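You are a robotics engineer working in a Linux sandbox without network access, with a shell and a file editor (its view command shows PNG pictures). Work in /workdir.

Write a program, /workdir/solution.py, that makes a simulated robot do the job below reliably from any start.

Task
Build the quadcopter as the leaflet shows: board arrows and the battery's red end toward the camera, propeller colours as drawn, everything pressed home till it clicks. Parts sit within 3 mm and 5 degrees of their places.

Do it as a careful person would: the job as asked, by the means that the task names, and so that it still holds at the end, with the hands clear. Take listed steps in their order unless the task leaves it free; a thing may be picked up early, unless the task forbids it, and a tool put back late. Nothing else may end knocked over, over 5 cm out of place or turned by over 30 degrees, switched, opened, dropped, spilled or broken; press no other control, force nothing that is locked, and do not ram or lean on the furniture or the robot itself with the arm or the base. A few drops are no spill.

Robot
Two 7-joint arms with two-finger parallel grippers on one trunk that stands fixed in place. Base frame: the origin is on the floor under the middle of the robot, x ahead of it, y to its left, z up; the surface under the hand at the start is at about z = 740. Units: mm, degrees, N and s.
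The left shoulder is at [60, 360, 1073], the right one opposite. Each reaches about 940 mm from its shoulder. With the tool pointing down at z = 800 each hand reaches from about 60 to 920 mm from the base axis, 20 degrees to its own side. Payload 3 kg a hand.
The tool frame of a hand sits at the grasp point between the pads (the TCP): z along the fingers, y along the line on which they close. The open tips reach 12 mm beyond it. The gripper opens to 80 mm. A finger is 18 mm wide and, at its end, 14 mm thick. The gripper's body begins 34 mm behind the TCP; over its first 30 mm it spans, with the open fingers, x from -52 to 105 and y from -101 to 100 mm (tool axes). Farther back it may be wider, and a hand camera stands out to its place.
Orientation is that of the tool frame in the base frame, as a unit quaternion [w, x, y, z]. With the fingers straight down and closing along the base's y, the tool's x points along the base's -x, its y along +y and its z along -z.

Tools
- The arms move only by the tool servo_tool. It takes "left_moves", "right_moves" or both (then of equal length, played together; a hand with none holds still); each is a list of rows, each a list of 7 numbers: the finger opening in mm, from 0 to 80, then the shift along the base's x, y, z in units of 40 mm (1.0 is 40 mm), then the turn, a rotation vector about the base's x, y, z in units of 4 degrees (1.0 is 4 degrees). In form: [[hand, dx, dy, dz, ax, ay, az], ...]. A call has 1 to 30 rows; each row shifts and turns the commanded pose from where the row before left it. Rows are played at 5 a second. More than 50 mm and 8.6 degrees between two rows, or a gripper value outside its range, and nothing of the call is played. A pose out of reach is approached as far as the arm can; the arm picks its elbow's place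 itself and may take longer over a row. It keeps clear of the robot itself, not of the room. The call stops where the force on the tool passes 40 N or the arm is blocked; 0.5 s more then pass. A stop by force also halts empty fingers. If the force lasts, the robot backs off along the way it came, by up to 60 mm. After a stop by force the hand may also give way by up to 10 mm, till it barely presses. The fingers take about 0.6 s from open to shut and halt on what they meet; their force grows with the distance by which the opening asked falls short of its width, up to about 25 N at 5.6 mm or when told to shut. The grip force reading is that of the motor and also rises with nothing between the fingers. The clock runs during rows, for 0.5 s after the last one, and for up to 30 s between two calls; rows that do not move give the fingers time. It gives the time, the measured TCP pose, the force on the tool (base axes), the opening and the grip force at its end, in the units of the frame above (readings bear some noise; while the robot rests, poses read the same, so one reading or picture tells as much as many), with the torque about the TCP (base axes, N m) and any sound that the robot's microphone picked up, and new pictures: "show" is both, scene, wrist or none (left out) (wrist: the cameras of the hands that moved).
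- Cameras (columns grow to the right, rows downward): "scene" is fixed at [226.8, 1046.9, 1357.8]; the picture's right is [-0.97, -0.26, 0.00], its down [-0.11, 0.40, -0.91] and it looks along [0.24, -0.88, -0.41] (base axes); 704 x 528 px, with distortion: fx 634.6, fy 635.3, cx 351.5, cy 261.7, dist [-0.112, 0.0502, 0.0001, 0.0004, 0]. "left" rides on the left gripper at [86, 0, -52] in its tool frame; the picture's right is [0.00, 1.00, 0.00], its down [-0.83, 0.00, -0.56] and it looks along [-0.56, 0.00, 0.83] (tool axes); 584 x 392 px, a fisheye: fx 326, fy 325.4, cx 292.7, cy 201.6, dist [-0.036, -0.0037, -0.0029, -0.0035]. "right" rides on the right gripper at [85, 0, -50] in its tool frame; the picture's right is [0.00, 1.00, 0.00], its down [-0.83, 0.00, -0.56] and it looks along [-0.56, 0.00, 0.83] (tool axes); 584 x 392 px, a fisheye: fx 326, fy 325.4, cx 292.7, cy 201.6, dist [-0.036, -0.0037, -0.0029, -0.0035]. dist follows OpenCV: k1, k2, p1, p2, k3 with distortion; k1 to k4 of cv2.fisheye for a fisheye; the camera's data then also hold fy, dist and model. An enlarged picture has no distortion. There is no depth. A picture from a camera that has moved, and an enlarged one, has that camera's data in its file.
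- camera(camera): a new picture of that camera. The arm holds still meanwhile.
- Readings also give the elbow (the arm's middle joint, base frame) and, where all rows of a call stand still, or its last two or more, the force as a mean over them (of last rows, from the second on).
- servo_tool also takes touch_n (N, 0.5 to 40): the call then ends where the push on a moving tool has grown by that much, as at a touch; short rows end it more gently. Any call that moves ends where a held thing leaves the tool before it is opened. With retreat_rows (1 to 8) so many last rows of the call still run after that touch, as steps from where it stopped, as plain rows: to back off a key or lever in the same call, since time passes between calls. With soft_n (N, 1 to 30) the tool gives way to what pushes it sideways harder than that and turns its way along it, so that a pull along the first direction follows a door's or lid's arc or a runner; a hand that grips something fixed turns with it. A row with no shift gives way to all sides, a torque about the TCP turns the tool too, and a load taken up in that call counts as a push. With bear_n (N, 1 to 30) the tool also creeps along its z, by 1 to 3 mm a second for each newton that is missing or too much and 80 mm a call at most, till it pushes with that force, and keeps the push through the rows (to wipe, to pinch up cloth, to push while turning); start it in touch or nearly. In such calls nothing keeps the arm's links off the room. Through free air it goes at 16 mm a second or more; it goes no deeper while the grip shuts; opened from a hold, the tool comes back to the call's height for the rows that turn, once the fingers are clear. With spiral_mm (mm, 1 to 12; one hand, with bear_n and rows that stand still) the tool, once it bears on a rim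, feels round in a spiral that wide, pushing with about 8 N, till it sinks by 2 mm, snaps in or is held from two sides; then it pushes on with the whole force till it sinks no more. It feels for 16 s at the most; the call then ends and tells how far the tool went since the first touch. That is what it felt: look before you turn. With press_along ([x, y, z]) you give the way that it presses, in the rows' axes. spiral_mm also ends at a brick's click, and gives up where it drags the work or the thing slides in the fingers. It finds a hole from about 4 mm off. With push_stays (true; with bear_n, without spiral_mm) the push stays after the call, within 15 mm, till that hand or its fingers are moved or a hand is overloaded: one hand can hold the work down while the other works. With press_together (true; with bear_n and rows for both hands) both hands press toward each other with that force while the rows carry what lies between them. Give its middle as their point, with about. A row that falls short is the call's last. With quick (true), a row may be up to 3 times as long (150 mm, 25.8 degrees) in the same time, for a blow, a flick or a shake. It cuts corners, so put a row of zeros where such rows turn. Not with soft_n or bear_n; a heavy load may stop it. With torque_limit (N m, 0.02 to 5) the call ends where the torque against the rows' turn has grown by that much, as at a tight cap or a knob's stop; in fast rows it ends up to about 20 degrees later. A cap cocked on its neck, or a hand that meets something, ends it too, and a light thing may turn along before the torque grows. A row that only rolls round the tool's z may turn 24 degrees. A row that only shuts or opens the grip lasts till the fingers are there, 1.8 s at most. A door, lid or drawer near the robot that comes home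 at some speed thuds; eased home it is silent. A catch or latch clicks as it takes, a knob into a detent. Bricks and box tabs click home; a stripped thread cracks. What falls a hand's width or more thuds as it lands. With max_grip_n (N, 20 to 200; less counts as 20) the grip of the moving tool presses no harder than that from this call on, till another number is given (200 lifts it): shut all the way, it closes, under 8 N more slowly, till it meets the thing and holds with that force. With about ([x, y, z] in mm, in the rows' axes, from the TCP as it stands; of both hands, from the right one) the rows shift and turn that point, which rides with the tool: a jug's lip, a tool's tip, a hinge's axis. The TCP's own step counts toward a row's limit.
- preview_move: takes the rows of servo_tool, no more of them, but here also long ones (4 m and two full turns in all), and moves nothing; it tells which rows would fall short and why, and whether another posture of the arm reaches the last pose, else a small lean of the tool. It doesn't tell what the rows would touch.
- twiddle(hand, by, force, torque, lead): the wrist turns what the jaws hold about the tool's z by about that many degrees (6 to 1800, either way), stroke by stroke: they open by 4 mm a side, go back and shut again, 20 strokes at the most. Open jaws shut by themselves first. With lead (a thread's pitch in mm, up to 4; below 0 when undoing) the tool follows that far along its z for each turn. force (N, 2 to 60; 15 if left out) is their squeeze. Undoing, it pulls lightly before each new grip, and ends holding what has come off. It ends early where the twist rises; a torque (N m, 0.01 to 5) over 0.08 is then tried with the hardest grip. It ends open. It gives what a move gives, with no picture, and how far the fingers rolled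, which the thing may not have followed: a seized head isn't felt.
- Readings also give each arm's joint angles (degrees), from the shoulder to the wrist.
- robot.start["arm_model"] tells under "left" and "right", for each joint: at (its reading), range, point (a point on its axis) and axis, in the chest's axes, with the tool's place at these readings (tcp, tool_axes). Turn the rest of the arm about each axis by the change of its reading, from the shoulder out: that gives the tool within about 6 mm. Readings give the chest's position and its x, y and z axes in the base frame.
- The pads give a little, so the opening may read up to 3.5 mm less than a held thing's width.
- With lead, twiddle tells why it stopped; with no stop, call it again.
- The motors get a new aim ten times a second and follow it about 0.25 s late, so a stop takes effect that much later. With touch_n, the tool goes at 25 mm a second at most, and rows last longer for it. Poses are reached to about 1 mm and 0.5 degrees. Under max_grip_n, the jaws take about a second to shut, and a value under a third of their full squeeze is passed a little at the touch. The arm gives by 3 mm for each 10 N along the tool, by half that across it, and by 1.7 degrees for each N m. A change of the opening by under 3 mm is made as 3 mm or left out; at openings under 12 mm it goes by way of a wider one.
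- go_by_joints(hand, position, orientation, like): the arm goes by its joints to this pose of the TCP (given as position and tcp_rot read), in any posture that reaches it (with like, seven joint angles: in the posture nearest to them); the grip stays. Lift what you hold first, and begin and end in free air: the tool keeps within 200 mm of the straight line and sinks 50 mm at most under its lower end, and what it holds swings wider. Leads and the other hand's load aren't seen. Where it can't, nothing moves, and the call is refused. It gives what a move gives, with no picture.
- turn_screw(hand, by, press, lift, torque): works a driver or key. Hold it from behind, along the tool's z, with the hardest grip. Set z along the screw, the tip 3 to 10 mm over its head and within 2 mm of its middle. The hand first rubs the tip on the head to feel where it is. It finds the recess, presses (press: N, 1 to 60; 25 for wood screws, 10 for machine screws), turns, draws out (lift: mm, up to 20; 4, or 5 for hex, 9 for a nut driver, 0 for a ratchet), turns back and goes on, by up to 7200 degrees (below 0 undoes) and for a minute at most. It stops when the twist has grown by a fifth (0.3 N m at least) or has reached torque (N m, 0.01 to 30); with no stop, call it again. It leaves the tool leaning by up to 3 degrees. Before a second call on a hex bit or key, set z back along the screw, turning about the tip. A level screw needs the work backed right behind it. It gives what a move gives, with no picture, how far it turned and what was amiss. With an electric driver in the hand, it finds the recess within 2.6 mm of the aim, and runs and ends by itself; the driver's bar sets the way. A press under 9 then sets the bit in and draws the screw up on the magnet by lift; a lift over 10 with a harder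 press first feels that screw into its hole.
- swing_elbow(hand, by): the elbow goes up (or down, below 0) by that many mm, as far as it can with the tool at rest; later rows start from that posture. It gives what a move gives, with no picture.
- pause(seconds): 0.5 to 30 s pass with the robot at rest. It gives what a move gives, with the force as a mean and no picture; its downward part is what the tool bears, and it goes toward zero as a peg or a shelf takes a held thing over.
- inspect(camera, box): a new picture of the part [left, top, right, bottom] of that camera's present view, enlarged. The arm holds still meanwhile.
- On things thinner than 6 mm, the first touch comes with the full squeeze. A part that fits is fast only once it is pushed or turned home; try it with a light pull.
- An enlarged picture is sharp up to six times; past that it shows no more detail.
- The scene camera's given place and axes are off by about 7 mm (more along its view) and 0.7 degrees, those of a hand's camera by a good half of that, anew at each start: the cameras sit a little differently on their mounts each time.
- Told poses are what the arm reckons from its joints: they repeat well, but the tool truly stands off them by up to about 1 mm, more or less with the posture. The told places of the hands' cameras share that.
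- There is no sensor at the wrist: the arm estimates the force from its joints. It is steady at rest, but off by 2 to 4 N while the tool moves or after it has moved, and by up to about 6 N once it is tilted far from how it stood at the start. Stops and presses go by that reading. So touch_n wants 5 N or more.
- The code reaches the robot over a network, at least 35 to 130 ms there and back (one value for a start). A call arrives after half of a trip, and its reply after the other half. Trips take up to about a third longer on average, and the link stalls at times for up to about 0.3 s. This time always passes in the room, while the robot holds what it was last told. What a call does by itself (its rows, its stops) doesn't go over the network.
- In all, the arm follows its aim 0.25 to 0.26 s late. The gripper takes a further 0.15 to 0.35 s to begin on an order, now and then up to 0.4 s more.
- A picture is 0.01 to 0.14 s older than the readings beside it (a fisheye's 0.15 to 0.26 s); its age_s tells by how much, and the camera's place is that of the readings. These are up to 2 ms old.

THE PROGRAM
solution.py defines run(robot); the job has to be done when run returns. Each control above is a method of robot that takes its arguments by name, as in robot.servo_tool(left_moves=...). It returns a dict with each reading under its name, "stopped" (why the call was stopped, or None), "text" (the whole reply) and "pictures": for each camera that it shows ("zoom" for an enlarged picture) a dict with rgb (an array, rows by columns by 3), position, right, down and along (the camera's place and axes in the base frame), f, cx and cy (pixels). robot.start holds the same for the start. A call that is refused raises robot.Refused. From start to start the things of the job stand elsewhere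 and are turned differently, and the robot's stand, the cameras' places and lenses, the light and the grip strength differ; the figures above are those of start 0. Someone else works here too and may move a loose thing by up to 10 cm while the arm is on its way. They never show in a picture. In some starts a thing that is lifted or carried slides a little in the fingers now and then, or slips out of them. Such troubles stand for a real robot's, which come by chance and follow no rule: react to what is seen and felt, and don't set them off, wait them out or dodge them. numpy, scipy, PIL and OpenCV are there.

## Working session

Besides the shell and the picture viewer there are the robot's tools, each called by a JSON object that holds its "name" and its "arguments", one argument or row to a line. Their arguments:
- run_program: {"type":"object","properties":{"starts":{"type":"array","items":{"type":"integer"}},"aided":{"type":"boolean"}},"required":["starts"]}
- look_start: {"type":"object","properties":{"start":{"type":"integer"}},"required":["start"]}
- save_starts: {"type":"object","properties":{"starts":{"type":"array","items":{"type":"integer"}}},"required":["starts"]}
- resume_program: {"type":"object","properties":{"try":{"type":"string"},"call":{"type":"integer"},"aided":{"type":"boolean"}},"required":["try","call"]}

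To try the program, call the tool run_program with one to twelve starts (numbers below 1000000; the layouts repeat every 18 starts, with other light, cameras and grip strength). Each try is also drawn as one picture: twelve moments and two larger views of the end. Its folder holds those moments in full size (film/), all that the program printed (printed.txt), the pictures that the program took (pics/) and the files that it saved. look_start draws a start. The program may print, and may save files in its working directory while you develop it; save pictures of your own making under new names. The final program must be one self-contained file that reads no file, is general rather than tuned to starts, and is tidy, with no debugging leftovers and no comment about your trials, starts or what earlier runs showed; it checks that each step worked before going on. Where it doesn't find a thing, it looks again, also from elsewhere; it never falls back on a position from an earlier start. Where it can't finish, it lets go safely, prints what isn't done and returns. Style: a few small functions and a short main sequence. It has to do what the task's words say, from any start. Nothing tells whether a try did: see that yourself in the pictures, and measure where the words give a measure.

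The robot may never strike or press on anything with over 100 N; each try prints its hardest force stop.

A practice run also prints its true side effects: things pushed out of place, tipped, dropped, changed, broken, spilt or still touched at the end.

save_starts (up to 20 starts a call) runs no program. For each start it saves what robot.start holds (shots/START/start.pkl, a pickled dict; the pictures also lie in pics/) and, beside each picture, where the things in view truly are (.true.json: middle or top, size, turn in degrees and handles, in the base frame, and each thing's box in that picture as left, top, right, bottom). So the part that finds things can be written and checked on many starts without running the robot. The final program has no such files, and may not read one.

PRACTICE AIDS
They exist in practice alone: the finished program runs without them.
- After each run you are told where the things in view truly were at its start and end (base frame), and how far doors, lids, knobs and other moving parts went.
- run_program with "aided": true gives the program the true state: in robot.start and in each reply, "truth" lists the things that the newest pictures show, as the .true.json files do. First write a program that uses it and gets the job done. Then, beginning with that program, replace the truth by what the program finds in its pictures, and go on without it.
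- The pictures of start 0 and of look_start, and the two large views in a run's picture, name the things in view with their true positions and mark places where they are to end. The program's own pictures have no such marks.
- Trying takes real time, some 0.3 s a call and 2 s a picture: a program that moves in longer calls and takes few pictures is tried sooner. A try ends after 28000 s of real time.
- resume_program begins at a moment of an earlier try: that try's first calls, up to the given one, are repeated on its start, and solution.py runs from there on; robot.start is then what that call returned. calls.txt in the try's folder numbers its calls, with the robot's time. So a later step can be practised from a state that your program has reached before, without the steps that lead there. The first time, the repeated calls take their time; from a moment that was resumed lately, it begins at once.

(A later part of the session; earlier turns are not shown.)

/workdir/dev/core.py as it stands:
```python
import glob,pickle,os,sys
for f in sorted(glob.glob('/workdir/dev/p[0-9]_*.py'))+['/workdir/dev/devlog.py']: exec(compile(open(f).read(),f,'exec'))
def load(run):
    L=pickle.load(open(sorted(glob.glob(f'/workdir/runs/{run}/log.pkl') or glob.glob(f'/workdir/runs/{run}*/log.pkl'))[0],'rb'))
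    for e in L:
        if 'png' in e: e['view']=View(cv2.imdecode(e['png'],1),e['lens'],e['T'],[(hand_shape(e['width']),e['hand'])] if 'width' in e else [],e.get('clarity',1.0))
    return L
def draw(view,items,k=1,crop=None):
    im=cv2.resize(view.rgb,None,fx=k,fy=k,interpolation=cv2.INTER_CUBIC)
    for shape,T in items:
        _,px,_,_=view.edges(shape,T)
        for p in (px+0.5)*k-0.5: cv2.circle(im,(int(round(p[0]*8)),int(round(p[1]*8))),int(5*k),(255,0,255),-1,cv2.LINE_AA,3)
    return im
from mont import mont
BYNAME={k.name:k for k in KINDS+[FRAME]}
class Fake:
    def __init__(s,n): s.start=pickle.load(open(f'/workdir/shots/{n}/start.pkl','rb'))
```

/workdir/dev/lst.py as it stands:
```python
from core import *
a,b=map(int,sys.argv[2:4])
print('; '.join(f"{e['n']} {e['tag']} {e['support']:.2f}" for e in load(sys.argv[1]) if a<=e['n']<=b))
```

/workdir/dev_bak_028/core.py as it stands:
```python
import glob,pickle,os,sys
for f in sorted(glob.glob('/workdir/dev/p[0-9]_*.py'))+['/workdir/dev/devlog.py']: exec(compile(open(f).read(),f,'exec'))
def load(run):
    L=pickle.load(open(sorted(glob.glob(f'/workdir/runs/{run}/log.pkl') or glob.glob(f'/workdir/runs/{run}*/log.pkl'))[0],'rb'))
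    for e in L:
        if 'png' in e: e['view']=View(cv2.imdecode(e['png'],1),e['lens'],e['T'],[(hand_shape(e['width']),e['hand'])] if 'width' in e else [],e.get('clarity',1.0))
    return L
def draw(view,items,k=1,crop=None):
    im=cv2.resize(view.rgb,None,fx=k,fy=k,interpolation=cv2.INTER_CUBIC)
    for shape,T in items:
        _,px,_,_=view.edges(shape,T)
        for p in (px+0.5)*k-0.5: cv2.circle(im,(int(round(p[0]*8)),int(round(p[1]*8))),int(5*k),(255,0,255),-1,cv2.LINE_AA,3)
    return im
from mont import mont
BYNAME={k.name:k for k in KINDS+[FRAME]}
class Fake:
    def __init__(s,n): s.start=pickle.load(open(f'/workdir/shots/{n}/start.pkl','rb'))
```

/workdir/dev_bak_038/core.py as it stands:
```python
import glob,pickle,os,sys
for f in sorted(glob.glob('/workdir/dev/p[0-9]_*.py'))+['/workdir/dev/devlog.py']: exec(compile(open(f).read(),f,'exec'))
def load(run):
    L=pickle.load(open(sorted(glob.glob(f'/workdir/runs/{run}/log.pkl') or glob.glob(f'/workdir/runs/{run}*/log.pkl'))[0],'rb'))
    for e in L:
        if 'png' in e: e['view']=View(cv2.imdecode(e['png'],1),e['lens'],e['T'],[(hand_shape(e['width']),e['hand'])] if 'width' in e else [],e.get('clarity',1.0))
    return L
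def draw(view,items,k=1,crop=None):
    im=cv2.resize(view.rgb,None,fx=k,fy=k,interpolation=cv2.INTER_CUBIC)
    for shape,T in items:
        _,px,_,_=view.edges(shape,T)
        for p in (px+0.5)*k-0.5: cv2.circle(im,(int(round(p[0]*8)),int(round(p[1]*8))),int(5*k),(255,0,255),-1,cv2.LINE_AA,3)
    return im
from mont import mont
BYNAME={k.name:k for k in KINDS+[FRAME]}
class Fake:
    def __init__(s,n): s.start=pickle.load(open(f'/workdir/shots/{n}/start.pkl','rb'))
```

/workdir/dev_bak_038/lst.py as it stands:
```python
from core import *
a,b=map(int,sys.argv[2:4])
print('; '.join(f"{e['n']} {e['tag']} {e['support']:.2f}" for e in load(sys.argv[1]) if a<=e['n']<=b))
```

```bash
cd /workdir/dev; cat p4_arm.py p5_room.py p8_main.py; cat devlog.py; cat mk.sh mkfinal.sh odd.sh det.sh res.sh e10.py
```

```text
# ---------------------------------------------------------------- the arms

GIVE = 0.6                # mm by which the aim runs ahead of a pressing hand for each newton
TOOL = pose(pitch=180)    # A hand's pose is that of its TCP with z up the fingers and x away from the camera.


def camera_pose(picture):
    T = shift(picture["position"])
    T[:3, :3] = Rotation.from_matrix(np.c_[picture["right"], picture["down"], picture["along"]]).as_matrix()
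    return T


class Linkage:
    """The geometry of an arm: what it can reach, and how its joints follow the hand."""

    def __init__(self, start, side):
        model, chest = start["arm_model"][side], np.array(start["chest position"])
        self.sign, self.zero, self.range = 1 if side == "left" else -1, np.array(model["at"]), np.array(model["range"])
        self.pivots, self.axes = model["point"] + chest, unit(np.array(model["axis"]))
        self.tcp = shift(model["tcp"] + chest)
        self.tcp[:3, :3] = np.transpose(model["tool_axes"])
        self.shoulder, self.rest = self.pivots[0], pose(430, 380 * self.sign, 1130)
        self.upper, self.fore = np.linalg.norm(self.pivots[[3, 4]] - self.pivots[[0, 3]], axis=1)

    def posture(self, T):
        """With the elbow up: the reach to spare, the wrist's bend and roll, and the places of wrist and elbow."""
        up = T[:3, 2]
        knuckle = T[:3, 3] + 207 * up
        forearm = unit((knuckle - self.shoulder) * [1, 1, 0])
        for _ in range(5):
            out = unit(forearm - up * (forearm @ up))
            wrist = knuckle - 88 * out
            span = np.linalg.norm(wrist - self.shoulder)
            ahead = (wrist - self.shoulder) / span
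            over = unit([0, 0, 1] - ahead * ahead[2])
            dip = np.arccos(min((self.fore ** 2 + span ** 2 - self.upper ** 2) / (2 * self.fore * span), 1))
            forearm = ahead * np.cos(dip + 0.211) - over * np.sin(dip + 0.211)
        elbow = wrist - self.fore * (ahead * np.cos(dip) - over * np.sin(dip))
        bend = angle(forearm, -up) * np.sign(out[:2] @ ahead[:2])
        roll = self.sign * np.degrees(np.arctan2(np.cross(out, T[:3, 0]) @ up, out @ T[:3, 0]))
        return self.upper + self.fore - span, bend, (roll + 225) % 360 - 225, wrist, elbow

    def ease(self, T):
        """How far the pose is inside the arm's limits and clear of the other, parked hand; below 0 it is not."""
        spare, bend, roll, _, _ = self.posture(T)
        knuckle = apply(T, 207 * UP)[:2]
        crossing = min(np.linalg.norm(knuckle - self.rest[:2, 3] * [1, -1]) - 220, knuckle @ [0.6, self.sign])
        return min(spare - 2, 470 - spare, crossing, 3 * min(bend - 11, 150 - bend, 111 - roll, roll + 201))

    def coordinates(self, T):
        """x, y, z, yaw, pitch and roll, the yaw counted the way round that the wrist can go."""
        yaw, roll, pitch = Rotation.from_matrix(T[:3, :3]).as_euler("ZXY", degrees=True)
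        _, _, turn, wrist, _ = self.posture(T)
        near = heading(wrist - self.shoulder) + self.sign * turn
        return np.array([*T[:3, 3], near + (yaw - near + 180) % 360 - 180, pitch, roll])

    def between(self, a, b, stride, turn=7.0):
        a, b = self.coordinates(a), self.coordinates(b)
        count = int(max(np.linalg.norm((b - a)[:3]) / stride, np.abs(b - a)[3:].sum() / turn)) + 1
        return [pose(*(a + (b - a) * k / count)) for k in range(1, count + 1)]

    def skeleton(self, joints):
        """The hand's pose, the elbow's place and the Jacobian (m, radians) at these joint angles."""
        T, pivots, axes = np.eye(4), [], []
        for pivot, axis, turn in zip(self.pivots, self.axes, np.radians(joints - self.zero)):
            pivots.append(apply(T, pivot))
            axes.append(T[:3, :3] @ axis)
            T = T @ shift(pivot) @ twist([0, 0, 0, *axis * turn]) @ shift(-pivot)
        T = T @ self.tcp @ TOOL
        return T, pivots[3], np.c_[np.cross(axes, T[:3, 3] - pivots) / 1000, axes].T

    def follow(self, joints, goal, swing=0.0):
        """The joint angles after a short step to a pose, and after a swing of the elbow by a few degrees."""
        for wish in (swing, 0):
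            T, _, jacobian = self.skeleton(joints)
            free = np.radians([0, 0, wish, 0, 0, 0, 0])
            error = np.r_[(goal - T)[:3, 3] / 1000, untwist(goal @ inv(T))[3:]] - jacobian @ free
            step = free + jacobian.T @ np.linalg.solve(jacobian @ jacobian.T + 1e-4 * np.eye(6), error)
            joints = np.clip(joints + np.degrees(step), *self.range.T)
        return joints

    def safe_steps(self, joints, path, room):
        """How many of the poses it can follow before the elbow strays, or passes the room that it has to its
        side, or a joint nears its stop."""
        for count, T in enumerate(path):
            joints = self.follow(joints, T)
            elbow = self.skeleton(joints)[1]
            if (self.sign * elbow[1] > room or np.linalg.norm(elbow - self.posture(T)[4]) > 170
                    or np.min((joints[:, None] - self.range) * [1, -1]) < 1.5):
                return count
        return len(path)

    def swings(self, joints, T):
        """Series of postures that swing the elbow farther and farther while the hand stays at its pose."""
        for swing in (-8, 8):
            series = [joints]
            for _ in range(9):
                series = series + [reduce(lambda q, _: self.follow(q, T, swing), range(3), series[-1])]
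                yield series[1:]


class Arm(Linkage):
    """One arm of the robot: where it is, where it was told to be, and its camera."""

    def __init__(self, robot, side):
        super().__init__(robot.start, side)
        self.robot, self.side, self.sounds = robot, side, ""
        self.read(robot.start)
        self.aim, self.home, self.opening, self.strained, self.room = self.T, self.joints, 80.0, False, 405.0
        self.lens = {key: value for key, value in robot.start["pictures"][side].items() if key != "rgb"}
        self.mount, self.correction = inv(self.T) @ camera_pose(self.lens), np.eye(4)
        self.calibrated, self.clarity = False, 0.82

    def read(self, reply):
        self.T = shift(reply[self.side + "_position"])
        self.T[:3, :3] = Rotation.from_quat(np.roll(reply[self.side + "_tcp_rot"], -1)).as_matrix() @ TOOL[:3, :3]
        self.width, self.joints = reply[self.side + "_grip_width"], np.array(reply[self.side + "_joint angles"])
        self.force = np.array(reply[self.side + "_wrist_force"])  #dev
        self.sounds += str(reply.get("heard") or "")

    def play(self, path, opening=None, **limits):
        """Goes through the poses, one row each.  Tells whether nothing stopped it."""
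        self.opening = self.opening if opening is None else min(float(opening), 80.0)
        while path:
            path = self.between(self.aim, path[0], 46, 8.4)[:-1] + path
            poses, path = [self.aim] + path[:30], path[30:]
            rows = [[self.opening, *((b - a)[:3, 3] / 40).tolist(), *(np.degrees(untwist(b @ inv(a))[3:]) / 4).tolist()]
                    for a, b in zip(poses, poses[1:])]
            reply = self.robot.servo_tool(**{self.side + "_moves": rows}, **limits)
            self.read(reply)
            miss, moved = untwist(inv(poses[-1]) @ self.T), np.any(np.abs(rows)[:, 1:] > 1e-6)
            tell(self, reply, miss, limits)  #dev
            if reply["stopped"] or "bear_n" in limits:
                self.aim, self.strained = self.T, "bear_n" in limits
                return False
            trust = 0 if limits or not moved else 1 if self.strained or np.linalg.norm(miss[:3]) > 4 else 0.35
            self.aim, self.strained = poses[-1] @ twist(trust * miss), self.strained and not moved
        return True

    def move(self, *goals, stride=40.0, **options):
        """Goes through the poses in straight lines, and comes to rest."""
        path = [self.aim]
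        for goal in goals:
            path += self.between(path[-1], goal, stride)
        return self.play(path[1:] + path[-1:], **options)

    def settle(self, goal):
        """Goes to a pose nearby, and once more while it stands off sideways."""
        for _ in range(3):
            if not self.move(goal, stride=15, **({"touch_n": 9} if goal[2, 3] < self.T[2, 3] - 3 else {})):
                return False
            if np.linalg.norm((self.T - goal)[:2, 3]) < 0.5:
                break
        return True

    def grip(self, opening):
        self.move(opening=opening)

    def press(self, force):
        """Presses down.  The push leans toward the shoulder, because the loaded arm strays outward."""
        way = unit(0.3 * unit((self.shoulder - self.T[:3, 3]) * [1, 1, 0]) - [0, 0, 1])
        if force <= 30:
            self.play([self.aim] * 7, bear_n=force, press_along=way.tolist())
            self.aim = shift(GIVE * force * way) @ self.T
        else:
            self.move(pose(z=1) @ self.T, stride=6)
            self.move(shift(17 * way) @ self.aim, stride=0.6, touch_n=force)

    def bear(self, force=8, motion=pose()):
        """Bears down lightly, which takes a held part past a rub, or moves what lies under the hand along."""
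        path = self.between(self.aim, motion @ self.aim, 3.1, 2.5)
        self.play([self.aim] * 6 + path, bear_n=force, press_along=[0, 0, -1])

    def feel(self):
        """Feels round in a small spiral for the hole that the held part has missed."""
        self.play([self.aim] * 3, bear_n=7, spiral_mm=3, press_along=[0, 0, -1])

    def clicked(self):
        """Whether something has snapped in, and not popped out again, since the sounds were last cleared."""
        return self.sounds.rfind("snap") > self.sounds.rfind("pop")

    def swing(self, T, series):
        """Takes a pose in one posture after the other of a series."""
        position, turn = T[:3, 3].tolist(), np.roll(Rotation.from_matrix((T @ TOOL)[:3, :3]).as_quat(), 1).tolist()
        try:
            for joints in series[::-2][::-1]:
                self.read(self.robot.go_by_joints(hand=self.side, position=position, orientation=turn, like=joints.tolist()))
                trace("swing", self.side, joints, self.joints, self.T[:3, 3] - position)  #dev
        except self.robot.Refused as refusal:
            trace("swing refused", refusal)  #dev
            self.read(self.robot.swing_elbow(hand=self.side, by=300))
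        self.aim = self.T

    def untwine(self):
        """If the arm has twisted itself, brings it back to its usual posture, well over the table."""
        if np.abs(self.joints[[0, 2, 4]]).max() > 100 or self.joints[5] < 0:
            trace("UNTWINE", self.side, desc(self.T), self.joints)  #dev
            self.move(pose(z=max(0, TABLE + 200 - self.aim[2, 3])) @ self.aim)
            self.swing(pose(500, 200 * self.sign, TABLE + 220), [self.home])

    def view(self, blockers=()):
        """The camera's view as it stands, without a picture."""
        return View(np.zeros((392, 584, 3), np.uint8), self.lens, self.T @ self.mount @ self.correction, blockers)

    def picture(self, points=None, blockers=()):
        """A new picture; with points, enlarged to show just them."""
        if points is None:
            picture = self.robot.camera(camera=self.side)["pictures"][self.side]
        else:
            pixels = np.clip(self.view().project(points), 0, [584, 392])
            middle = np.clip((pixels.min(0) + pixels.max(0)) / 2, 35, [549, 357])
            half = np.maximum(np.ptp(pixels, axis=0) / 2, 35)
            box = np.r_[np.maximum(middle - half, 0), np.minimum(middle + half, [584, 392])]
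            picture = self.robot.inspect(camera=self.side, box=[int(v) for v in box])["pictures"]["zoom"]
        told = camera_pose(picture)
        self.T = told @ inv(self.mount)
        return View(picture["rgb"], picture, told @ self.correction, [(hand_shape(self.width), self.T), *blockers], self.clarity)

    def facing(self, point, yaw, pitch, distance):
        """The pose from which the camera looks straight at a point."""
        T = pose(yaw=yaw, pitch=pitch)
        return shift(point - apply(T @ self.mount, [0, 0, distance])) @ T

# ---------------------------------------------------------------- keeping clear of things

def sheet(x, y, z, step=4.0):
    """Points on a box given by its (low, high) ranges: its underside and its four sides."""
    axes = [np.linspace(low, high, int((high - low) / step) + 2) for low, high in (x, y, z)]
    grid = np.stack(np.meshgrid(*axes), -1).reshape(-1, 3)
    return grid[np.isin(grid[:, 0], x) | np.isin(grid[:, 1], y) | (grid[:, 2] == z[0])]


FINGER = np.vstack([sheet((-9, 9), (0, 15), (-9, 6), 3), sheet((-6.5, 6.5), (0, 15), (-12, -11), 3),
                    sheet((-11, 11), (4, 22), (8, 14)), sheet((-12, 12), (0, 29), (20, 30))])
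BODY = np.vstack([sheet((-22, 22), (-104, 104), (31, 40), 8), sheet((-34, 34), (-106, 106), (55, 110), 14),
                  sheet((24, 55), (-17, 17), (38, 78), 8), sheet((-92, -72), (-17, 17), (31, 40), 8),
                  sheet((-108, -30), (-17, 17), (46, 76), 8), sheet((-50, 50), (-85, 85), (110, 160), 25),
                  sheet((-55, 55), (-55, 55), (160, 290), 28)])
PLAY = 11    # how much wider than a part the fingers open
JOINT = lathe([(35, -50), (55, -28), (62, 0)], corners=10)


def hand_points(opening):
    finger = FINGER + [0, opening / 2, 0]
    return np.vstack([finger, finger * [1, -1, 1], BODY])


def arm_points(arm, T, *riders):
    """Points on the forearm, and those that ride on the hand, for a pose of the hand."""
    wrist, elbow = arm.posture(T)[3:]
    return np.vstack([apply(T, np.vstack(riders))] + [JOINT + wrist + (elbow - wrist) * k for k in (0, 0.2, 0.4)])


class Relief:
    """The height of whatever stands on the table, in cells of 1 mm, and the (arm, pose) pairs that went wrong."""

    def __init__(self, ground, solids, flops):
        heights = np.full(EXTENT, TABLE, np.float32)
        for solid in sorted(solids, key=lambda solid: solid[:, 2].max()):
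            footprint = cv2.convexHull(np.round(solid[:, 1::-1] - CORNER[::-1]).astype(np.int32))
            cv2.fillConvexPoly(heights, footprint, float(solid[:, 2].max()))
        heights = np.maximum(heights, ground)
        self.heights = {margin: cv2.dilate(heights, np.ones((2 * margin + 1,) * 2, np.uint8)) for margin in (1, 6)}
        self.flops, self.costs = flops, {}

    def under(self, points, margin=1):
        cells = np.clip(np.round(points[..., :2] - CORNER).astype(int), 0, np.array(EXTENT) - 1)
        return self.heights[margin][cells[..., 0], cells[..., 1]]

    def clearance(self, points, margin=1):
        """How far the points could sink before one of them comes within the margin of something."""
        return np.min(points[:, 2] - self.under(points, margin))

    def cost(self, arm, T, width):
        """How awkward a pose of the hand round something so wide is; infinite where the arm can't take it."""
        key = arm.side, width, *np.round(T[:3] * [50, 50, 50, 2]).ravel()
        if key not in self.costs:
            self.costs[key], ease = np.inf, min(arm.ease(T), arm.ease(pose(z=50) @ T))
            points = arm_points(arm, T, hand_points(width), hand_points(min(width + PLAY, 80))) if ease > 0 else None
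            if ease > 0 and self.clearance(points) > 0.2:
                flops = sum(other is arm and np.linalg.norm(untwist(inv(flop) @ T) * [1, 1, 0.3, 60, 60, 60]) < 30
                            for other, flop in self.flops)
                self.costs[key] = (lean_cost(T) + max(0, 30 - ease) + 12 * (self.clearance(points, 6) < 0.2)
                                   + 0.04 * abs(arm.posture(T)[2] + 45) + 100 * flops)
        return self.costs[key]


def lean_cost(T):
    return 0.03 * np.degrees(np.arccos(min(T[2, 2], 1))) ** 2


def solids_at(shape, T):
    return [apply(T, solid) for solid in shape.solids + shape.lines]


def assembly(parts):
    """The shape of the frame with these (kind, seat) pairs on it."""
    return Shape(FRAME.shape.solids + [apply(seat, solid) for kind, seat in parts for solid in kind.shape.solids],
                 FRAME.shape.lines + [apply(seat, line) for kind, seat in parts for line in kind.shape.lines], 1.5)


class Piece:
    """A loose part and where it lies; rests holds its way of lying where that is none of the usual ones."""

    def __init__(self, kind, T, rests=None):
        self.kind, self.T, self.rests = kind, T, rests


class Bench:
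    """What is known of the table: the frame with the parts in it, the loose pieces, and what else stands there."""

    def __init__(self, arms):
        self.arms, self.frame, self.built = arms, None, FRAME.shape
        self.fitted, self.loose, self.held, self.tried, self.pressed = [], [], None, None, True
        self.mat, self.ground, self.flops, self.examined = None, TABLE, [], []

    def steps(self):
        """The leaflet's steps that are still to do, each with its open (kind, seat) pairs."""
        done = [(kind, *seat[:3, 3].round()) for kind, seat in self.fitted]
        steps = [[(kind, seat) for kind, seat in step if (kind, *seat[:3, 3].round()) not in done] for step in STEPS]
        return [step for step in steps if step]

    def missing(self, kind):
        wanted = sum(other is kind for step in self.steps() for other, _ in step)
        return wanted - sum(piece.kind is kind for piece in self.loose)

    def record(self, fitted):
        """Notes which parts sit in the frame; one that was just added is still to be pressed home."""
        self.pressed, self.fitted, self.built = len(fitted) < len(self.fitted), fitted, assembly(fitted)
        self.tried, self.flops = None, []

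    def clicked(self):
        return any(arm.clicked() for arm in self.arms)

    def relief(self, without=None):
        solids = [] if self.frame is None else solids_at(self.built, self.frame)
        for piece in self.loose:
            solids += solids_at(piece.kind.shape, piece.T) if piece is not without else []
        return Relief(self.ground, solids, self.flops)

    def covers(self, point):
        """Whether the frame stands over this point of the table."""
        below = apply(inv(self.frame), [point]) * [1, 1, 0]
        return self.built.hides(below, below[0] + 500 * UP)[0]

    def claimed(self, point, colour):
        """Whether a known part that shows this colour lies at this point."""
        known = [(piece.kind, piece.T) for piece in self.loose] + [(kind, self.frame @ T) for kind, T in self.fitted]
        return any(np.linalg.norm((apply(T, kind.patch[:3]) - point)[:2]) < kind.patch[3] + 8
                   for kind, T in known if colour in (kind.colour, "black", "white"))


# ---------------------------------------------------------------- the job

def build(bench, patience=20):
    """Works through the leaflet, and looks again whenever something goes wrong."""
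    near = None
    for _ in range(250):
        try:
            if bench.mat is None or bench.frame is None:
                bench.frame = None
                look_round(bench)
            elif near is not None:
                recover(bench, near)
            elif not bench.pressed:
                press_home(bench, *bench.fitted[-1])
            elif bench.steps():
                save_state(bench)  #dev
                advance(bench)
            near = None
        except (Astray, bench.arms[0].robot.Refused) as trouble:
            print("Trouble:", trouble)
            near, patience = getattr(trouble, "near", np.array([550, 0])), patience - 1
            trace("TROUBLE", trouble, near)  #dev
            if patience < 0:
                return


def finish(bench):
    """Lays down what is still held, parks the hands and tells what is not done."""
    with suppress(Astray):
        free_hands(bench)
    for arm in bench.arms:
        with suppress(Astray):
            park(bench, arm)
    undone = [kind.name + " not fitted" for step in bench.steps() for kind, _ in step]
    undone += [] if bench.pressed else [bench.fitted[-1][0].name + " not pressed home"]
    print("Not done: " + ", ".join(undone) if undone else "The quadcopter is built.")


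def run(robot):
    bench = Bench([Arm(robot, "left"), Arm(robot, "right")])
    for arm in bench.arms:
        arm.move(pose(*arm.T[:2, 3], 1120), arm.rest)
    leaflet(robot)  #dev
    try:
        build(bench)
    finally:
        finish(bench)


# ---- development logging
import pickle as _pk, time as _time
np.set_printoptions(precision=2, suppress=True, linewidth=170)
DEBUG=False; LOG=[]; SPY=[None]
def desc(T): return np.r_[T[:3,3],Rotation.from_matrix(T[:3,:3]).as_euler('ZXY',degrees=True)[[0,2,1]]]
class Spy:
    def __init__(s,r): s._r=r; s.start=r.start; s.Refused=r.Refused; s.n=0; s.truth={}; s.clock=0; s.note(r.start); SPY[0]=s
    def note(s,rep):
        if rep.get('truth'): s.truth=rep['truth']
        s.clock=rep.get('clock',s.clock)
    def __getattr__(s,name):
        f=getattr(s._r,name)
        def g(**k):
            rep=f(**k); s.n+=1; s.note(rep)
            return rep
        return g
def trace(*a):
    if SPY[0] is None: return print(*a)
    with open('trace.txt','a') as f: print(f'[{SPY[0].n:3d} {SPY[0].clock:5.0f}s]',*a,file=f)
def tell(arm,reply,miss,limits):
    ref=getattr(arm,'ref',None)
    if reply['stopped'] or reply.get('heard') or 'bear_n' in limits or ref is not None or np.linalg.norm(miss[:3])>2:
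        extra=[l for l in reply['text'].split('\n') if not l.startswith(('left','right','chest','clock','stops so far'))]
        trace('   ',arm.side[0],{k:v for k,v in limits.items() if k!='press_along'},'d',(arm.T-ref)[:3,3] if ref is not None else '', 'miss',miss[:3],'F',arm.force,'w',arm.width,extra)
def note(tag,view,support,T,start,arm,**k):
    if tag!='survey': trace('  ',tag,round(support,2),'' if T is None else desc(T) if start is T else desc(inv(start)@T))
    LOG.append(dict(tag=tag,n=SPY[0].n,png=cv2.imencode('.jpg',view.rgb,[cv2.IMWRITE_JPEG_QUALITY,97])[1],lens={a:b for a,b in view.lens.items() if a!='rgb'},T=view.T,fit=T,start=start,support=support,hand=arm.T,width=arm.width,side=arm.side,clarity=view.clarity,**k))
def savelog(): _pk.dump(LOG,open('log.pkl','wb'))
def from_truth(bench,things):
    K={'green':GREEN,'purple':PURPLE,'black':CAMERA,'yellow':BATTERY,'red':CANOPY,'white':AERIAL,'orange':ORANGE,'blue':BLUE}
    for t in things:
        n=t['name']; x,y,z=t['centre']
        if 'frame' in n: bench.frame=pose(x,y,740,t['yaw'])@pose(4); continue
        k=MOTOR if n=='quadcopter motor' else K.get(n.split()[0])
        if k is None or 'peg' in n or 'leaflet' in n: continue
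        T=pose(x,y,round(t['foot_top_z'][0]),t['yaw'])
        if k is CAMERA: T=T@pose(-5.5)
        if k is AERIAL: T=pose(x,y,747.2,t["yaw"]-97,85.3)@pose(z=-35.1)
        bench.loose.append(Piece(k,T))
def shot_truth(s):
    import json; T={}
    for c in ['scene','left','right']:
        for t in json.load(open(f'/workdir/shots/{s}/pics/000_{c}.true.json'))['things']: T[(t['name'],tuple(t['centre']))]=t
    return list(T.values())
MOST=4
def save_state(b):
    A=[{k:v for k,v in a.__dict__.items() if k!='robot'} for a in b.arms]
    _pk.dump(dict(arms=A,frame=b.frame,fitted=[(k.name,S) for k,S in b.fitted],loose=[(p.kind.name,p.T,p.rests) for p in b.loose],mat=np.packbits(b.mat),ground=cv2.imencode('.png',np.uint16(b.ground))[1]),open(f'state_{SPY[0].n}.pkl','wb'))
def load_state(robot,path):
    d=_pk.load(open(path,'rb')); K={k.name:k for k in KINDS}; arms=[]
    for a in d['arms']: arm=Arm.__new__(Arm); arm.__dict__.update(a); arm.robot=robot; arm.clarity=a.get('clarity',1.0); arm.home=a.get('home',np.array([20.7*arm.sign,-3.9,5.5*arm.sign,127.3,0.5,56.6,26.0])); arm.rest=pose(430,380*arm.sign,1130); arms.append(arm)
    b=Bench(arms); b.frame=d['frame']; b.loose=[Piece(K[n],*r) for n,*r in d['loose']]; b.mat=np.unpackbits(d['mat'])[:550*850].reshape(550,850)>0; b.ground=np.float32(cv2.imdecode(d['ground'],-1))
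    b.record([(K[n],S) for n,S in d['fitted']]); b.pressed=True
    return b
#!/bin/bash
cd /workdir/dev; cat p[0-9]_*.py devlog.py $1 > ../solution.py; python3 -c "import ast;ast.parse(open('/workdir/solution.py').read())"
#!/bin/bash
cd /workdir/dev; cat p[0-9]_*.py | grep -v '#dev$' > ../solution.py; python3 -c "import ast;ast.parse(open('/workdir/solution.py').read())"; wc -l ../solution.py
#!/bin/bash
# the recoveries of a run
grep -E "==|TROUBLE|odd|result|UNSAFE|thud|40 N|blocked|refused|piece |load |took" /workdir/runs/$1*/trace.txt | awk -F'[][ ]+' -v a=${2:-0} -v b=${3:-99999} '$2>=a && $2<=b' | sed -E 's/([0-9][0-9]|[ [-][1-9])\.[0-9]*([] ])/\1\2/g; s/  +/ /g; s/\[ /[/g; s/-0([] ])/0\1/g; s/ [0-9]+s\]/]/' | uniq | cut -c1-150
#!/bin/bash
# det.sh RUN a b : detailed but short trace
awk -F'[][ ]+' -v a=$2 -v b=$3 '$2>=a && $2<=b' /workdir/runs/$1*/trace.txt | grep -vE "^\[[ 0-9]+s\] +[lr] \{\} d .* \[\]$" | sed -E 's/\[.stopped in row [0-9]+ \([a-z ]*\): (.{0,38}).*/\1/; s/miss \[[^]]*\]//; s/(\.[0-9])[0-9]/\1/g; s/  +/ /g; s/\[ /[/g; s/ [0-9]+s\]/]/; s/ \[\]$//' | cut -c1-140
#!/bin/bash
# res.sh RUN CALL [patience] [parts]: build a solution that goes on from a saved state
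cat > e11.py <<F


class Enough(BaseException): pass
_advance=advance
def run(robot):
    global advance
    robot=Spy(robot); robot.n=$2; b=load_state(robot,'/workdir/runs/$1/state_$2.pkl'); goal=len(b.fitted)+${4:-99}
    for step in STEPS: step[:]=[p for p in step if any(k is p[0] for k in [k for k,_ in b.fitted]+[q.kind for q in b.loose])]
    def advance(bench):
        if len(bench.fitted)>=goal: raise Enough()
        _advance(bench)
    try:
        with suppress(Enough): build(b,${3:-1})
        finish(b)
    finally: savelog()
F
./mk.sh e11.py


def leaflet(robot): pass
final_run=run
def run(robot):
    try: final_run(Spy(robot))
    finally: savelog(); print('cpu',round(_time.process_time()))
```

```bash
cd /workdir/dev; cat p6_plan.py; ./odd.sh 038_start1015 379 520 | head -60
```

```text
# ---------------------------------------------------------------- planning grasps and ways

TILTS = (0, 12, -12, 21, -21, 27, -27, 33, 40)


class Grasp:
    """An arm's hold on a piece: the hand's pose in the piece's own frame (G), and the width between the pads."""

    def __init__(self, arm, piece, G, width):
        self.arm, self.piece, self.G, self.width = arm, piece, G, width

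    def cost(self, relief, T):
        return relief.cost(self.arm, T @ self.G, self.width)

    def load(self):
        """The piece's corners in the hand's frame."""
        return apply(inv(self.G), self.piece.kind.shape.points)


def grasps(arms, piece, holds, skew=0, lift=0, aside=0):
    """The ways to take a piece by these holds, the upright ones first.  With a skew the fingers close at a slant,
    with a lift they take it higher up, and aside moves them off its middle."""
    for tilt, (point, line, width, tip), side in itertools.product(TILTS, holds, (1, -1)):
        line, drop = side * piece.T[:3, :3] @ line, 9 * np.abs(pose(pitch=tilt)[2, :3]).sum()
        span = (width + 18 * np.sin(np.radians(abs(skew)))) / np.cos(np.radians(skew))
        if abs(line[2]) < 0.7 and span < 74:
            hold = pose(*apply(piece.T, point), heading(line) - 90, roll=np.degrees(np.arcsin(line[2])))
            near = apply(inv(hold) @ piece.T, piece.kind.shape.points)
            heights = near[np.linalg.norm(near[:, :2], axis=1) < width / 2 + 20, 2]
            rise = max(0, heights.min() + tip + drop, heights.max() - 28) + lift
            if not lift or rise - drop < min(heights.max() - 3.5, width / 6):
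                hand = hold @ pose(aside, 0, rise, skew, tilt) @ pose(z=3)
                yield from (Grasp(arm, piece, inv(piece.T) @ hand, span) for arm in arms)


def cheapest(options, count):
    """The first few of some (cost, ...) tuples, without those that can't be done."""
    return sorted((option for option in options if option[0] < np.inf), key=lambda option: option[0])[:count]


def any_grasps(bench, relief, piece):
    """(cost, grasp) pairs for just moving a piece; in a tight place, poorer ones."""
    for skew, lift, aside in [(0, 0, 0), (0, 3, 0), (0, 0, 5), (12, 0, 0), (0, 7, 0), (0, 3, 5), (24, 0, 0), (12, 3, 5),
                              (0, 12, 0), (24, 3, 0), (24, 7, 0)]:
        options = cheapest(((grasp.cost(relief, piece.T) + extra, grasp)
                            for holds, extra in ((piece.kind.holds, 0), (piece.kind.spare, 25))
                            for turn, offset in itertools.product({skew, -skew}, {aside, -aside})
                            for grasp in grasps(bench.arms, piece, holds, turn, lift, offset)), 80)
        if options:
            break
    return options


def best_turn(bench, relief, grasp, seat):
    """The cost and the seat, turned the way that suits the hand best.  A propeller may point anywhere."""
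    kind, options = grasp.piece.kind, [(np.inf, seat)]
    for turn in range(0, 360, 20) if kind in (ORANGE, BLUE) else kind.turns:
        T = bench.frame @ seat @ pose(yaw=turn)
        if kind not in (ORANGE, BLUE) or relief.clearance(apply(T, [(52, 0, 4), (-52, 0, 4)])) > 0:
            options.append((grasp.cost(relief, T) + 30 * (turn not in kind.turns), seat @ pose(yaw=turn)))
    return min(options, key=lambda option: option[0])


def plan_direct(bench, piece, seat):
    """The cheapest (cost, grasp, seat) that brings a piece to its seat in one go."""
    relief, best = bench.relief(piece), (np.inf, None, seat)
    for grasp in grasps(bench.arms, piece, piece.kind.holds):
        if lean_cost(piece.T @ grasp.G) < best[0] and grasp.cost(relief, piece.T) < best[0]:
            cost, turned = best_turn(bench, relief, grasp, seat)
            best = min(best, (cost + grasp.cost(relief, piece.T), grasp, turned), key=lambda option: option[0])
    return best


def free_spots(bench, relief, radius):
    """Bare places on the mat, those that both hands reach best first."""
    spots = sorted(itertools.product(range(380, 740, 30), range(-330, 340, 30)), key=lambda s: np.hypot(s[0] - 480, s[1]))
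    disc = np.vstack([ring(r, TABLE + 1) for r in np.linspace(0, radius, 9)])
    return [spot for spot in spots if relief.clearance(disc + [*spot, 0], 6) > 0
            and np.mean(bench.mat[tuple(np.int32((disc[:, :2] + spot - CORNER).T / 2))]) > 0.9]


def laid_at(piece, spot, yaw):
    """The piece's pose when it is moved to a spot on the table and turned."""
    middle, floor = apply(piece.T, piece.kind.shape.middle), apply(piece.T, piece.kind.shape.corners)[:, 2].min()
    return pose(*spot, TABLE, yaw) @ pose(*-middle[:2], -floor) @ piece.T


def plan_relay(bench, piece, seat):
    """The cheapest (cost, grasp, pose) that puts a piece down where it can then be taken for its seat."""
    relief, kind, best = bench.relief(piece), piece.kind, (np.inf, None, None)
    firsts = any_grasps(bench, relief, piece)[:10]
    seconds = cheapest(((best_turn(bench, relief, grasp, seat)[0], grasp) for grasp in grasps(bench.arms, piece, kind.holds)), 10)
    for count, spot in enumerate(free_spots(bench, relief, kind.shape.radius + 18) if firsts and seconds else []):
        for yaw in range(0, 360, 30):
            T = laid_at(piece, spot, yaw)
            onward = min(cost + grasp.cost(relief, T) for cost, grasp in seconds) + 20
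            if onward < best[0]:
                best = min(best, *((onward + cost + grasp.cost(relief, T), grasp, T) for cost, grasp in firsts),
                           key=lambda option: option[0])
        if count > 3 and best[0] < np.inf:
            break
    return best


def plan_righting(bench, piece):
    """The cheapest (cost, grasp, pose) that lets a tipped piece fall back into its usual way of lying, or else
    onto a side from which that can be done."""
    relief, kind, swings, plans = bench.relief(piece), piece.kind, [], []
    hands = [pose(pitch=tilt) for tilt in range(-72, 91, 3)] + [pose(roll=tilt) for tilt in (-40, -30, 30, 40)]
    for cost, grasp in any_grasps(bench, relief, piece):
        load, fingers = grasp.load(), hand_points(grasp.width + PLAY)
        for hand in hands:
            lean, low = kind.lean(hand @ inv(grasp.G)), apply(hand, load)[:, 2].min()
            fall = max(0, low - apply(hand, fingers)[:, 2].min() + 4) if hand[2, 2] < 0.9 else 0
            outcome = 0.7 * lean if lean < kind.topple else 130 + abs(lean - 86)
            swings.append((0.3 * cost + 0.05 * lean_cost(hand) + outcome + 2 * fall, grasp, pose(z=TABLE + fall - low) @ hand))
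    spots = [(spot, crowded) for crowded, margin in ((0, 45), (6, 30), (12, 12))
             for spot in free_spots(bench, relief, kind.shape.radius + margin)[:16:2]]
    for cost, grasp, hand in cheapest(swings, 8):
        for (spot, crowded), yaw in itertools.product(spots, range(0, 360, 30)):
            T = pose(*spot, 0, yaw) @ hand
            rise = max(0, 0.5 - relief.clearance(apply(T, hand_points(grasp.width + PLAY)), 6))
            extra = relief.cost(grasp.arm, pose(z=rise) @ T, grasp.width) - lean_cost(T)
            plans.append((cost + crowded + rise + 0.5 * extra, grasp, pose(z=rise) @ T @ inv(grasp.G)))
    return min(plans + [(np.inf, None, None)], key=lambda plan: plan[0])


def tip_poses(bench, top, step, tilts):
    """(arm, pose) pairs in which the finger tips stand on a point."""
    for arm, tilt, yaw in itertools.product(bench.arms, tilts, range(0, 360, step)):
        yield arm, pose(*top, heading(bench.frame[:3, 0]) + yaw, tilt) @ pose(-5 * np.sign(tilt), 0, 12)


def plan_press(bench, kind, seat):
    """The cheapest (cost, arm, pose of the hand) for pressing on a fitted part."""
    relief, options = bench.relief(), []
    for arm, T in tip_poses(bench, apply(bench.frame @ seat, [0, 0, kind.top]), 15, TILTS[:5]):
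        detour = np.linalg.norm((T - arm.T)[:3, 3]) / 10 + np.linalg.norm(untwist(inv(T) @ arm.T)[3:]) * 15
        options.append((relief.cost(arm, pose(z=2) @ T, 12) + lean_cost(T) + detour, arm, T))
    return min(options, key=lambda option: option[0])


def ways_out(relief, piece):
    """(cost, motions) pairs for sliding and turning a piece on the table; the motions lead there step by step."""
    shape = piece.kind.shape
    points, middle = apply(piece.T, shape.points), apply(piece.T, shape.middle)
    disc = np.vstack([ring(shape.radius + margin, 0) for margin in (-10, 5, 20, 35)])
    for slide, turn in itertools.product(np.r_[ring(36, 0, corners=24), ring(70, 0, corners=24)], (0, -25, 25, -50, 50)):
        motions = [pose(*middle + share * slide, share * turn) @ shift(-middle) for share in (0.25, 0.5, 0.75, 1)]
        rubs = np.mean([relief.under(apply(M, points)) > points[:, 2] + 1 for M in motions])
        end = middle + slide
        visits = sum(np.linalg.norm(T[:2, 3] - end[:2]) < 25 for _, T in relief.flops)
        yield (700 * rubs + 150 * np.mean(relief.under(disc + end) > TABLE) + np.linalg.norm(end[:2] - [520, 0]) / 6
               + 60 * visits + abs(turn) / 8, motions)


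def plan_drag(bench, piece):
    """The cheapest (cost, arm, start, end) for drawing a piece into the open under the finger tips."""
    relief, shape, best = bench.relief(piece), piece.kind.shape, (np.inf, None, None, None)
    points, ways = apply(piece.T, shape.points), cheapest(ways_out(relief, piece), 60)
    sides = np.diag(np.ptp(shape.corners, axis=0))
    for offset in np.r_[[[0, 0, 0]], 0.3 * sides, -0.3 * sides, 0.42 * sides[:1], -0.42 * sides[:1]]:
        spot = apply(piece.T, shape.middle + offset)
        top = np.max(points[np.linalg.norm((points - spot)[:, :2], axis=1) < 9, 2], initial=spot[2])
        starts = cheapest(((relief.cost(arm, T, 0) + np.linalg.norm(offset), arm, T)
                           for arm, T in tip_poses(bench, [*spot[:2], top], 15, (0, 12, 22, -20, 45))), 20)
        for (cost, arm, T), (extra, motions) in itertools.product(starts, ways):
            if cost + extra < best[0]:
                total = cost + extra + np.mean([relief.cost(arm, M @ T, 0) for M in motions])
                best = min(best, (total, arm, T, motions[-1] @ T), key=lambda option: option[0])
    return best


def way_over(arm, relief, stops, riders, gap):
    """Poses in short steps through the stops, raised where need be to stay the gap over everything."""
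    path = stops[:1] + [T for a, b in zip(stops, stops[1:]) for T in arm.between(a, b, 11, 2.8)]
    clouds = [arm_points(arm, T, *riders) for T in path]
    room = np.array([max(relief.clearance(cloud, 6), relief.clearance(cloud) - 50) for cloud in clouds])
    room = np.minimum(room, [cloud[:, 2].min() - TABLE - 24 for cloud in clouds])
    level, index = np.array([T[2, 3] for T in path]), np.arange(len(path))
    apart = np.maximum(np.abs(index - index[:, None]) - 2, 0)
    heights = np.max(np.minimum(level + np.maximum(gap - room, 0), 1200) - 9 * apart, 1)
    return [shift([0, 0, max(0, high - low)]) @ T for T, high, low in zip(path, heights, level)]


def walk(arm, path, opening):
    """Follows a path in free air.  Where the elbow would stray too far it is swung back first, or else the
    arm feels its way."""
    for lead in (4, 3, 2, 1, 0):
        count = arm.safe_steps(arm.joints, path, arm.room)
        if count == len(path):
            return arm.play(path, opening)
        if not arm.play(path[:max(count - lead, 0)], opening):
            return False
        path = path[max(count - lead, 0):]
        series = max(arm.swings(arm.joints, arm.aim), key=lambda series: (
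            arm.safe_steps(series[-1], [arm.aim] + path, arm.room - 10), -abs(series[-1][2])))
        if arm.safe_steps(series[-1], [arm.aim] + path, arm.room) > arm.safe_steps(arm.joints, path, arm.room) + 1:
            trace("walk", arm.side, count, len(path), len(series), desc(arm.aim), arm.joints, series[-1])  #dev
            arm.swing(arm.T, series)
    trace("UNSAFE", arm.side, arm.safe_steps(arm.joints, path, arm.room), arm.safe_steps(arm.joints, path, 999), len(path), desc(arm.aim), desc(path[-1]), arm.joints)  #dev
    cramped = arm.safe_steps(arm.joints, path, arm.room) < arm.safe_steps(arm.joints, path, np.inf)
    return arm.play(path, opening, **({"touch_n": 15} if cramped else {}))


def travel(arm, relief, goal, load=None, opening=None):
    """Brings the hand to a pose in free air, low with a load."""
    arm.untwine()
    riders = [hand_points(max(arm.width, opening or 0))] + ([] if load is None else [load])
    gap, pace, ways = (25, 3, []) if load is None else (12, 2, [])
    for pull, upright in ((0, False), (0.3, False), (0.6, False), (0.1, True)):
        ends = [pose(*arm.coordinates(T)[:4]) if upright else T for T in (arm.aim, goal)]
        inner = [pose(*pull * ([440, 60 * arm.sign] - T[:2, 3])) @ T for T in ends if pull]
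        path = way_over(arm, relief, [arm.aim, *inner, goal], riders, gap)
        ways.append((max(T[2, 3] for T in path) + 80 * (pull + upright) - 20 * min(0, *map(arm.ease, path)), path))
    path = min(ways, key=lambda way: way[0])[1]
    path = arm.between(arm.aim, path[0], 11 * pace) + path[pace::pace] + path[-1:] + arm.between(path[-1], goal, 11 * pace)
    if not walk(arm, path + [goal], opening):
        raise Astray("the hand was stopped on its way", arm.T[:3, 3])
    if 4 < np.linalg.norm((arm.T - goal)[:3, 3]) < 25:
        arm.move(goal, stride=10)
    if np.linalg.norm(untwist(inv(goal) @ arm.T) * [1, 1, 1, 60, 60, 60]) > 15:
        relief.flops.append((arm, goal))
        raise Astray("the hand does not get there", goal[:3, 3])
[379] == aerial 114 right [385 42 756 153 40 -0.11] [691 88 820 86 -45 0.13]
[382] piece aerial 0.84 [0.63 -0.21 1 -0.05 0.12 0.7 ]
[389] took 16 18.0
[395] load aerial 0.77 [-1 0.96 -0.4 -0.11 0.72 0.05]
[396] TROUBLE the frame has moved [602 117]
[400] load aerial 0.92 [0.06 0.15 -0.03 0.11 -0.16 0.22]
[406] == aerial 117 right [716 -87 756 -72 40 -0.39] [691 88 820 86 -45 0.13]
[408] piece aerial 0.87 [0.51 0.35 0.46 0.34 0.86 -0.12]
[413] took 16 18.0
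[416] load aerial 0.79 [-1 2 0.26 0.03 0.63 1]
[417] TROUBLE the frame has moved [602 117]
[421] load aerial 0.92 [0.08 -0.05 -0.04 0.11 -0.24 -0. ]
[427] == aerial 117 right [717 -86 755 -72 40 -0.34] [691 88 820 86 -45 0.13]
[429] piece aerial 0.86 [0.01 0.51 0.37 0.35 0.66 -0.1 ]
[436] took 16 18.0
[439] load aerial 0.75 [-0.88 1 0.28 -0.15 1 0.48]
[440] TROUBLE the frame has moved [602 117]
[444] load aerial 0.91 [0.02 0.06 -0.03 0.17 -0.1 0.17]
[450] == aerial 117 right [717 -87 755 -72 40 -0.39] [691 88 820 86 -45 0.13]
[452] piece aerial 0.85 [-0.32 0.5 0. 0.37 0.4 -0.08]
[457] took 16 18.0
[460] load aerial 0.72 [-0.26 2 0.46 -0.05 0.54 0.62]
[461] TROUBLE the frame has moved [602 117]
[465] load aerial 0.89 [0.06 0.03 -0.03 -0.08 -0.14 0.15]
[471] == aerial 117 right [717 -86 756 -72 40 -0.43] [691 88 820 86 -45 0.13]
[473] piece aerial 0.87 [0.23 0.39 0.03 0.37 0.73 -0.11]
[478] took 16 18.0
[481] load aerial 0.74 [-0.79 1 0.42 0.12 0.58 -0.11]
[482] TROUBLE the frame has moved [602 117]
[486] load aerial 0.92 [0.13 0.16 -0.03 -0.09 -0.26 0.27]
[492] == aerial 117 right [717 -86 756 -72 40 -0.43] [691 88 820 86 -45 0.13]
[494] piece aerial 0.86 [0.23 0.55 0.63 0.38 0.65 -0.08]
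[499] took 16 18.0
[502] load aerial 0.78 [-1 2 0.25 -0.08 0.46 0.07]
[503] TROUBLE the frame has moved [602 117]
[507] load aerial 0.92 [0.09 0.12 -0.03 -0.1 -0.21 0.17]
[513] == aerial 118 right [717 -86 756 -72 40 -0.47] [691 88 820 86 -45 0.13]
[515] piece aerial 0.86 [0.35 0.42 0.28 0.43 0.65 -0.11]
[520] took 16 18.0
```

```bash
cd /workdir/dev; ./det.sh 038_start1015 379 402; python3 lst.py 038_start1015 379 402; cat multi.py
```

```text
[379] == aerial 114 right [385.2 42.4 756.5 153.3 40. -0.1] [691.1 88.9 820.4 86.7 -45.8 0.1]
[382] piece aerial 0.8 [0.6 -0.2 1.1 -0.0 0.1 0.7 ]
[389] took 16.5 18.0
[390] walk right 13 22 6 [474.1 56.6 821.6 133.3 15.1 -0.1] [1.1 44.2 50.5 113.3 -63.1 56.2 -44.2] [47.4 29.7 0.0 116.9 -25.6 37.1 -64.8]
[391] swing right [14.2 36.1 35.1 114.4 -50.8 47.6 -49.9] [14.3 36.1 35.2 114.5 -51.3 47.8 -49.8] [-0.1 0.4 0.1]
[392] swing right [30.4 31.3 17.6 115.7 -38.3 41.3 -56.9] [30.4 31.2 17.7 116. -38.7 41.1 -56.3] [-0.5 0.3 0.3]
[393] swing right [47.4 29.7 0.0 116.9 -25.6 37.1 -64.8] [46.5 29.6 0.9 117.2 -27. 37.1 -63.8] [0. -0.2 0.5]
[395] load aerial 0.7 [-1.0 0.9 -0.4 -0.1 0.7 0.0]
[396] frame 0.4 [5.7 -8.4 0.6 -3.1 0.1 0.1]
[396] TROUBLE the frame has moved [602.8 117.3]
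[400] load aerial 0.9 [0.0 0.1 -0.0 0.1 -0.1 0.2]
382 piece aerial 0.84; 395 load aerial 0.77; 396 frame 0.46; 400 load aerial 0.92
from core import *
ims=[];lab=[]
for spec in sys.argv[3:]:
    run,ns=spec.split(':'); ns=[int(n) for n in ns.split(',')]
    for e in load(run):
        if e.get('n') in ns and 'view' in e:
            t=e['tag'].split(' ',1); shape=BYNAME[t[1]].shape if len(t)>1 and t[1] in BYNAME else FRAME.shape
            ims.append(draw(e['view'],[(shape,e['fit'])] if e.get('fit') is not None else [])); lab.append(f"{run} {e['n']} {e['tag']} {e['support']:.2f}")
mont(ims,'/workdir/pics/v.png',int(sys.argv[1]),int(sys.argv[2]),lab)
```

```bash
cd /workdir/dev; python3 multi.py 2 760 038_start1015:395,396,417,440
```

```text
(no output)
```

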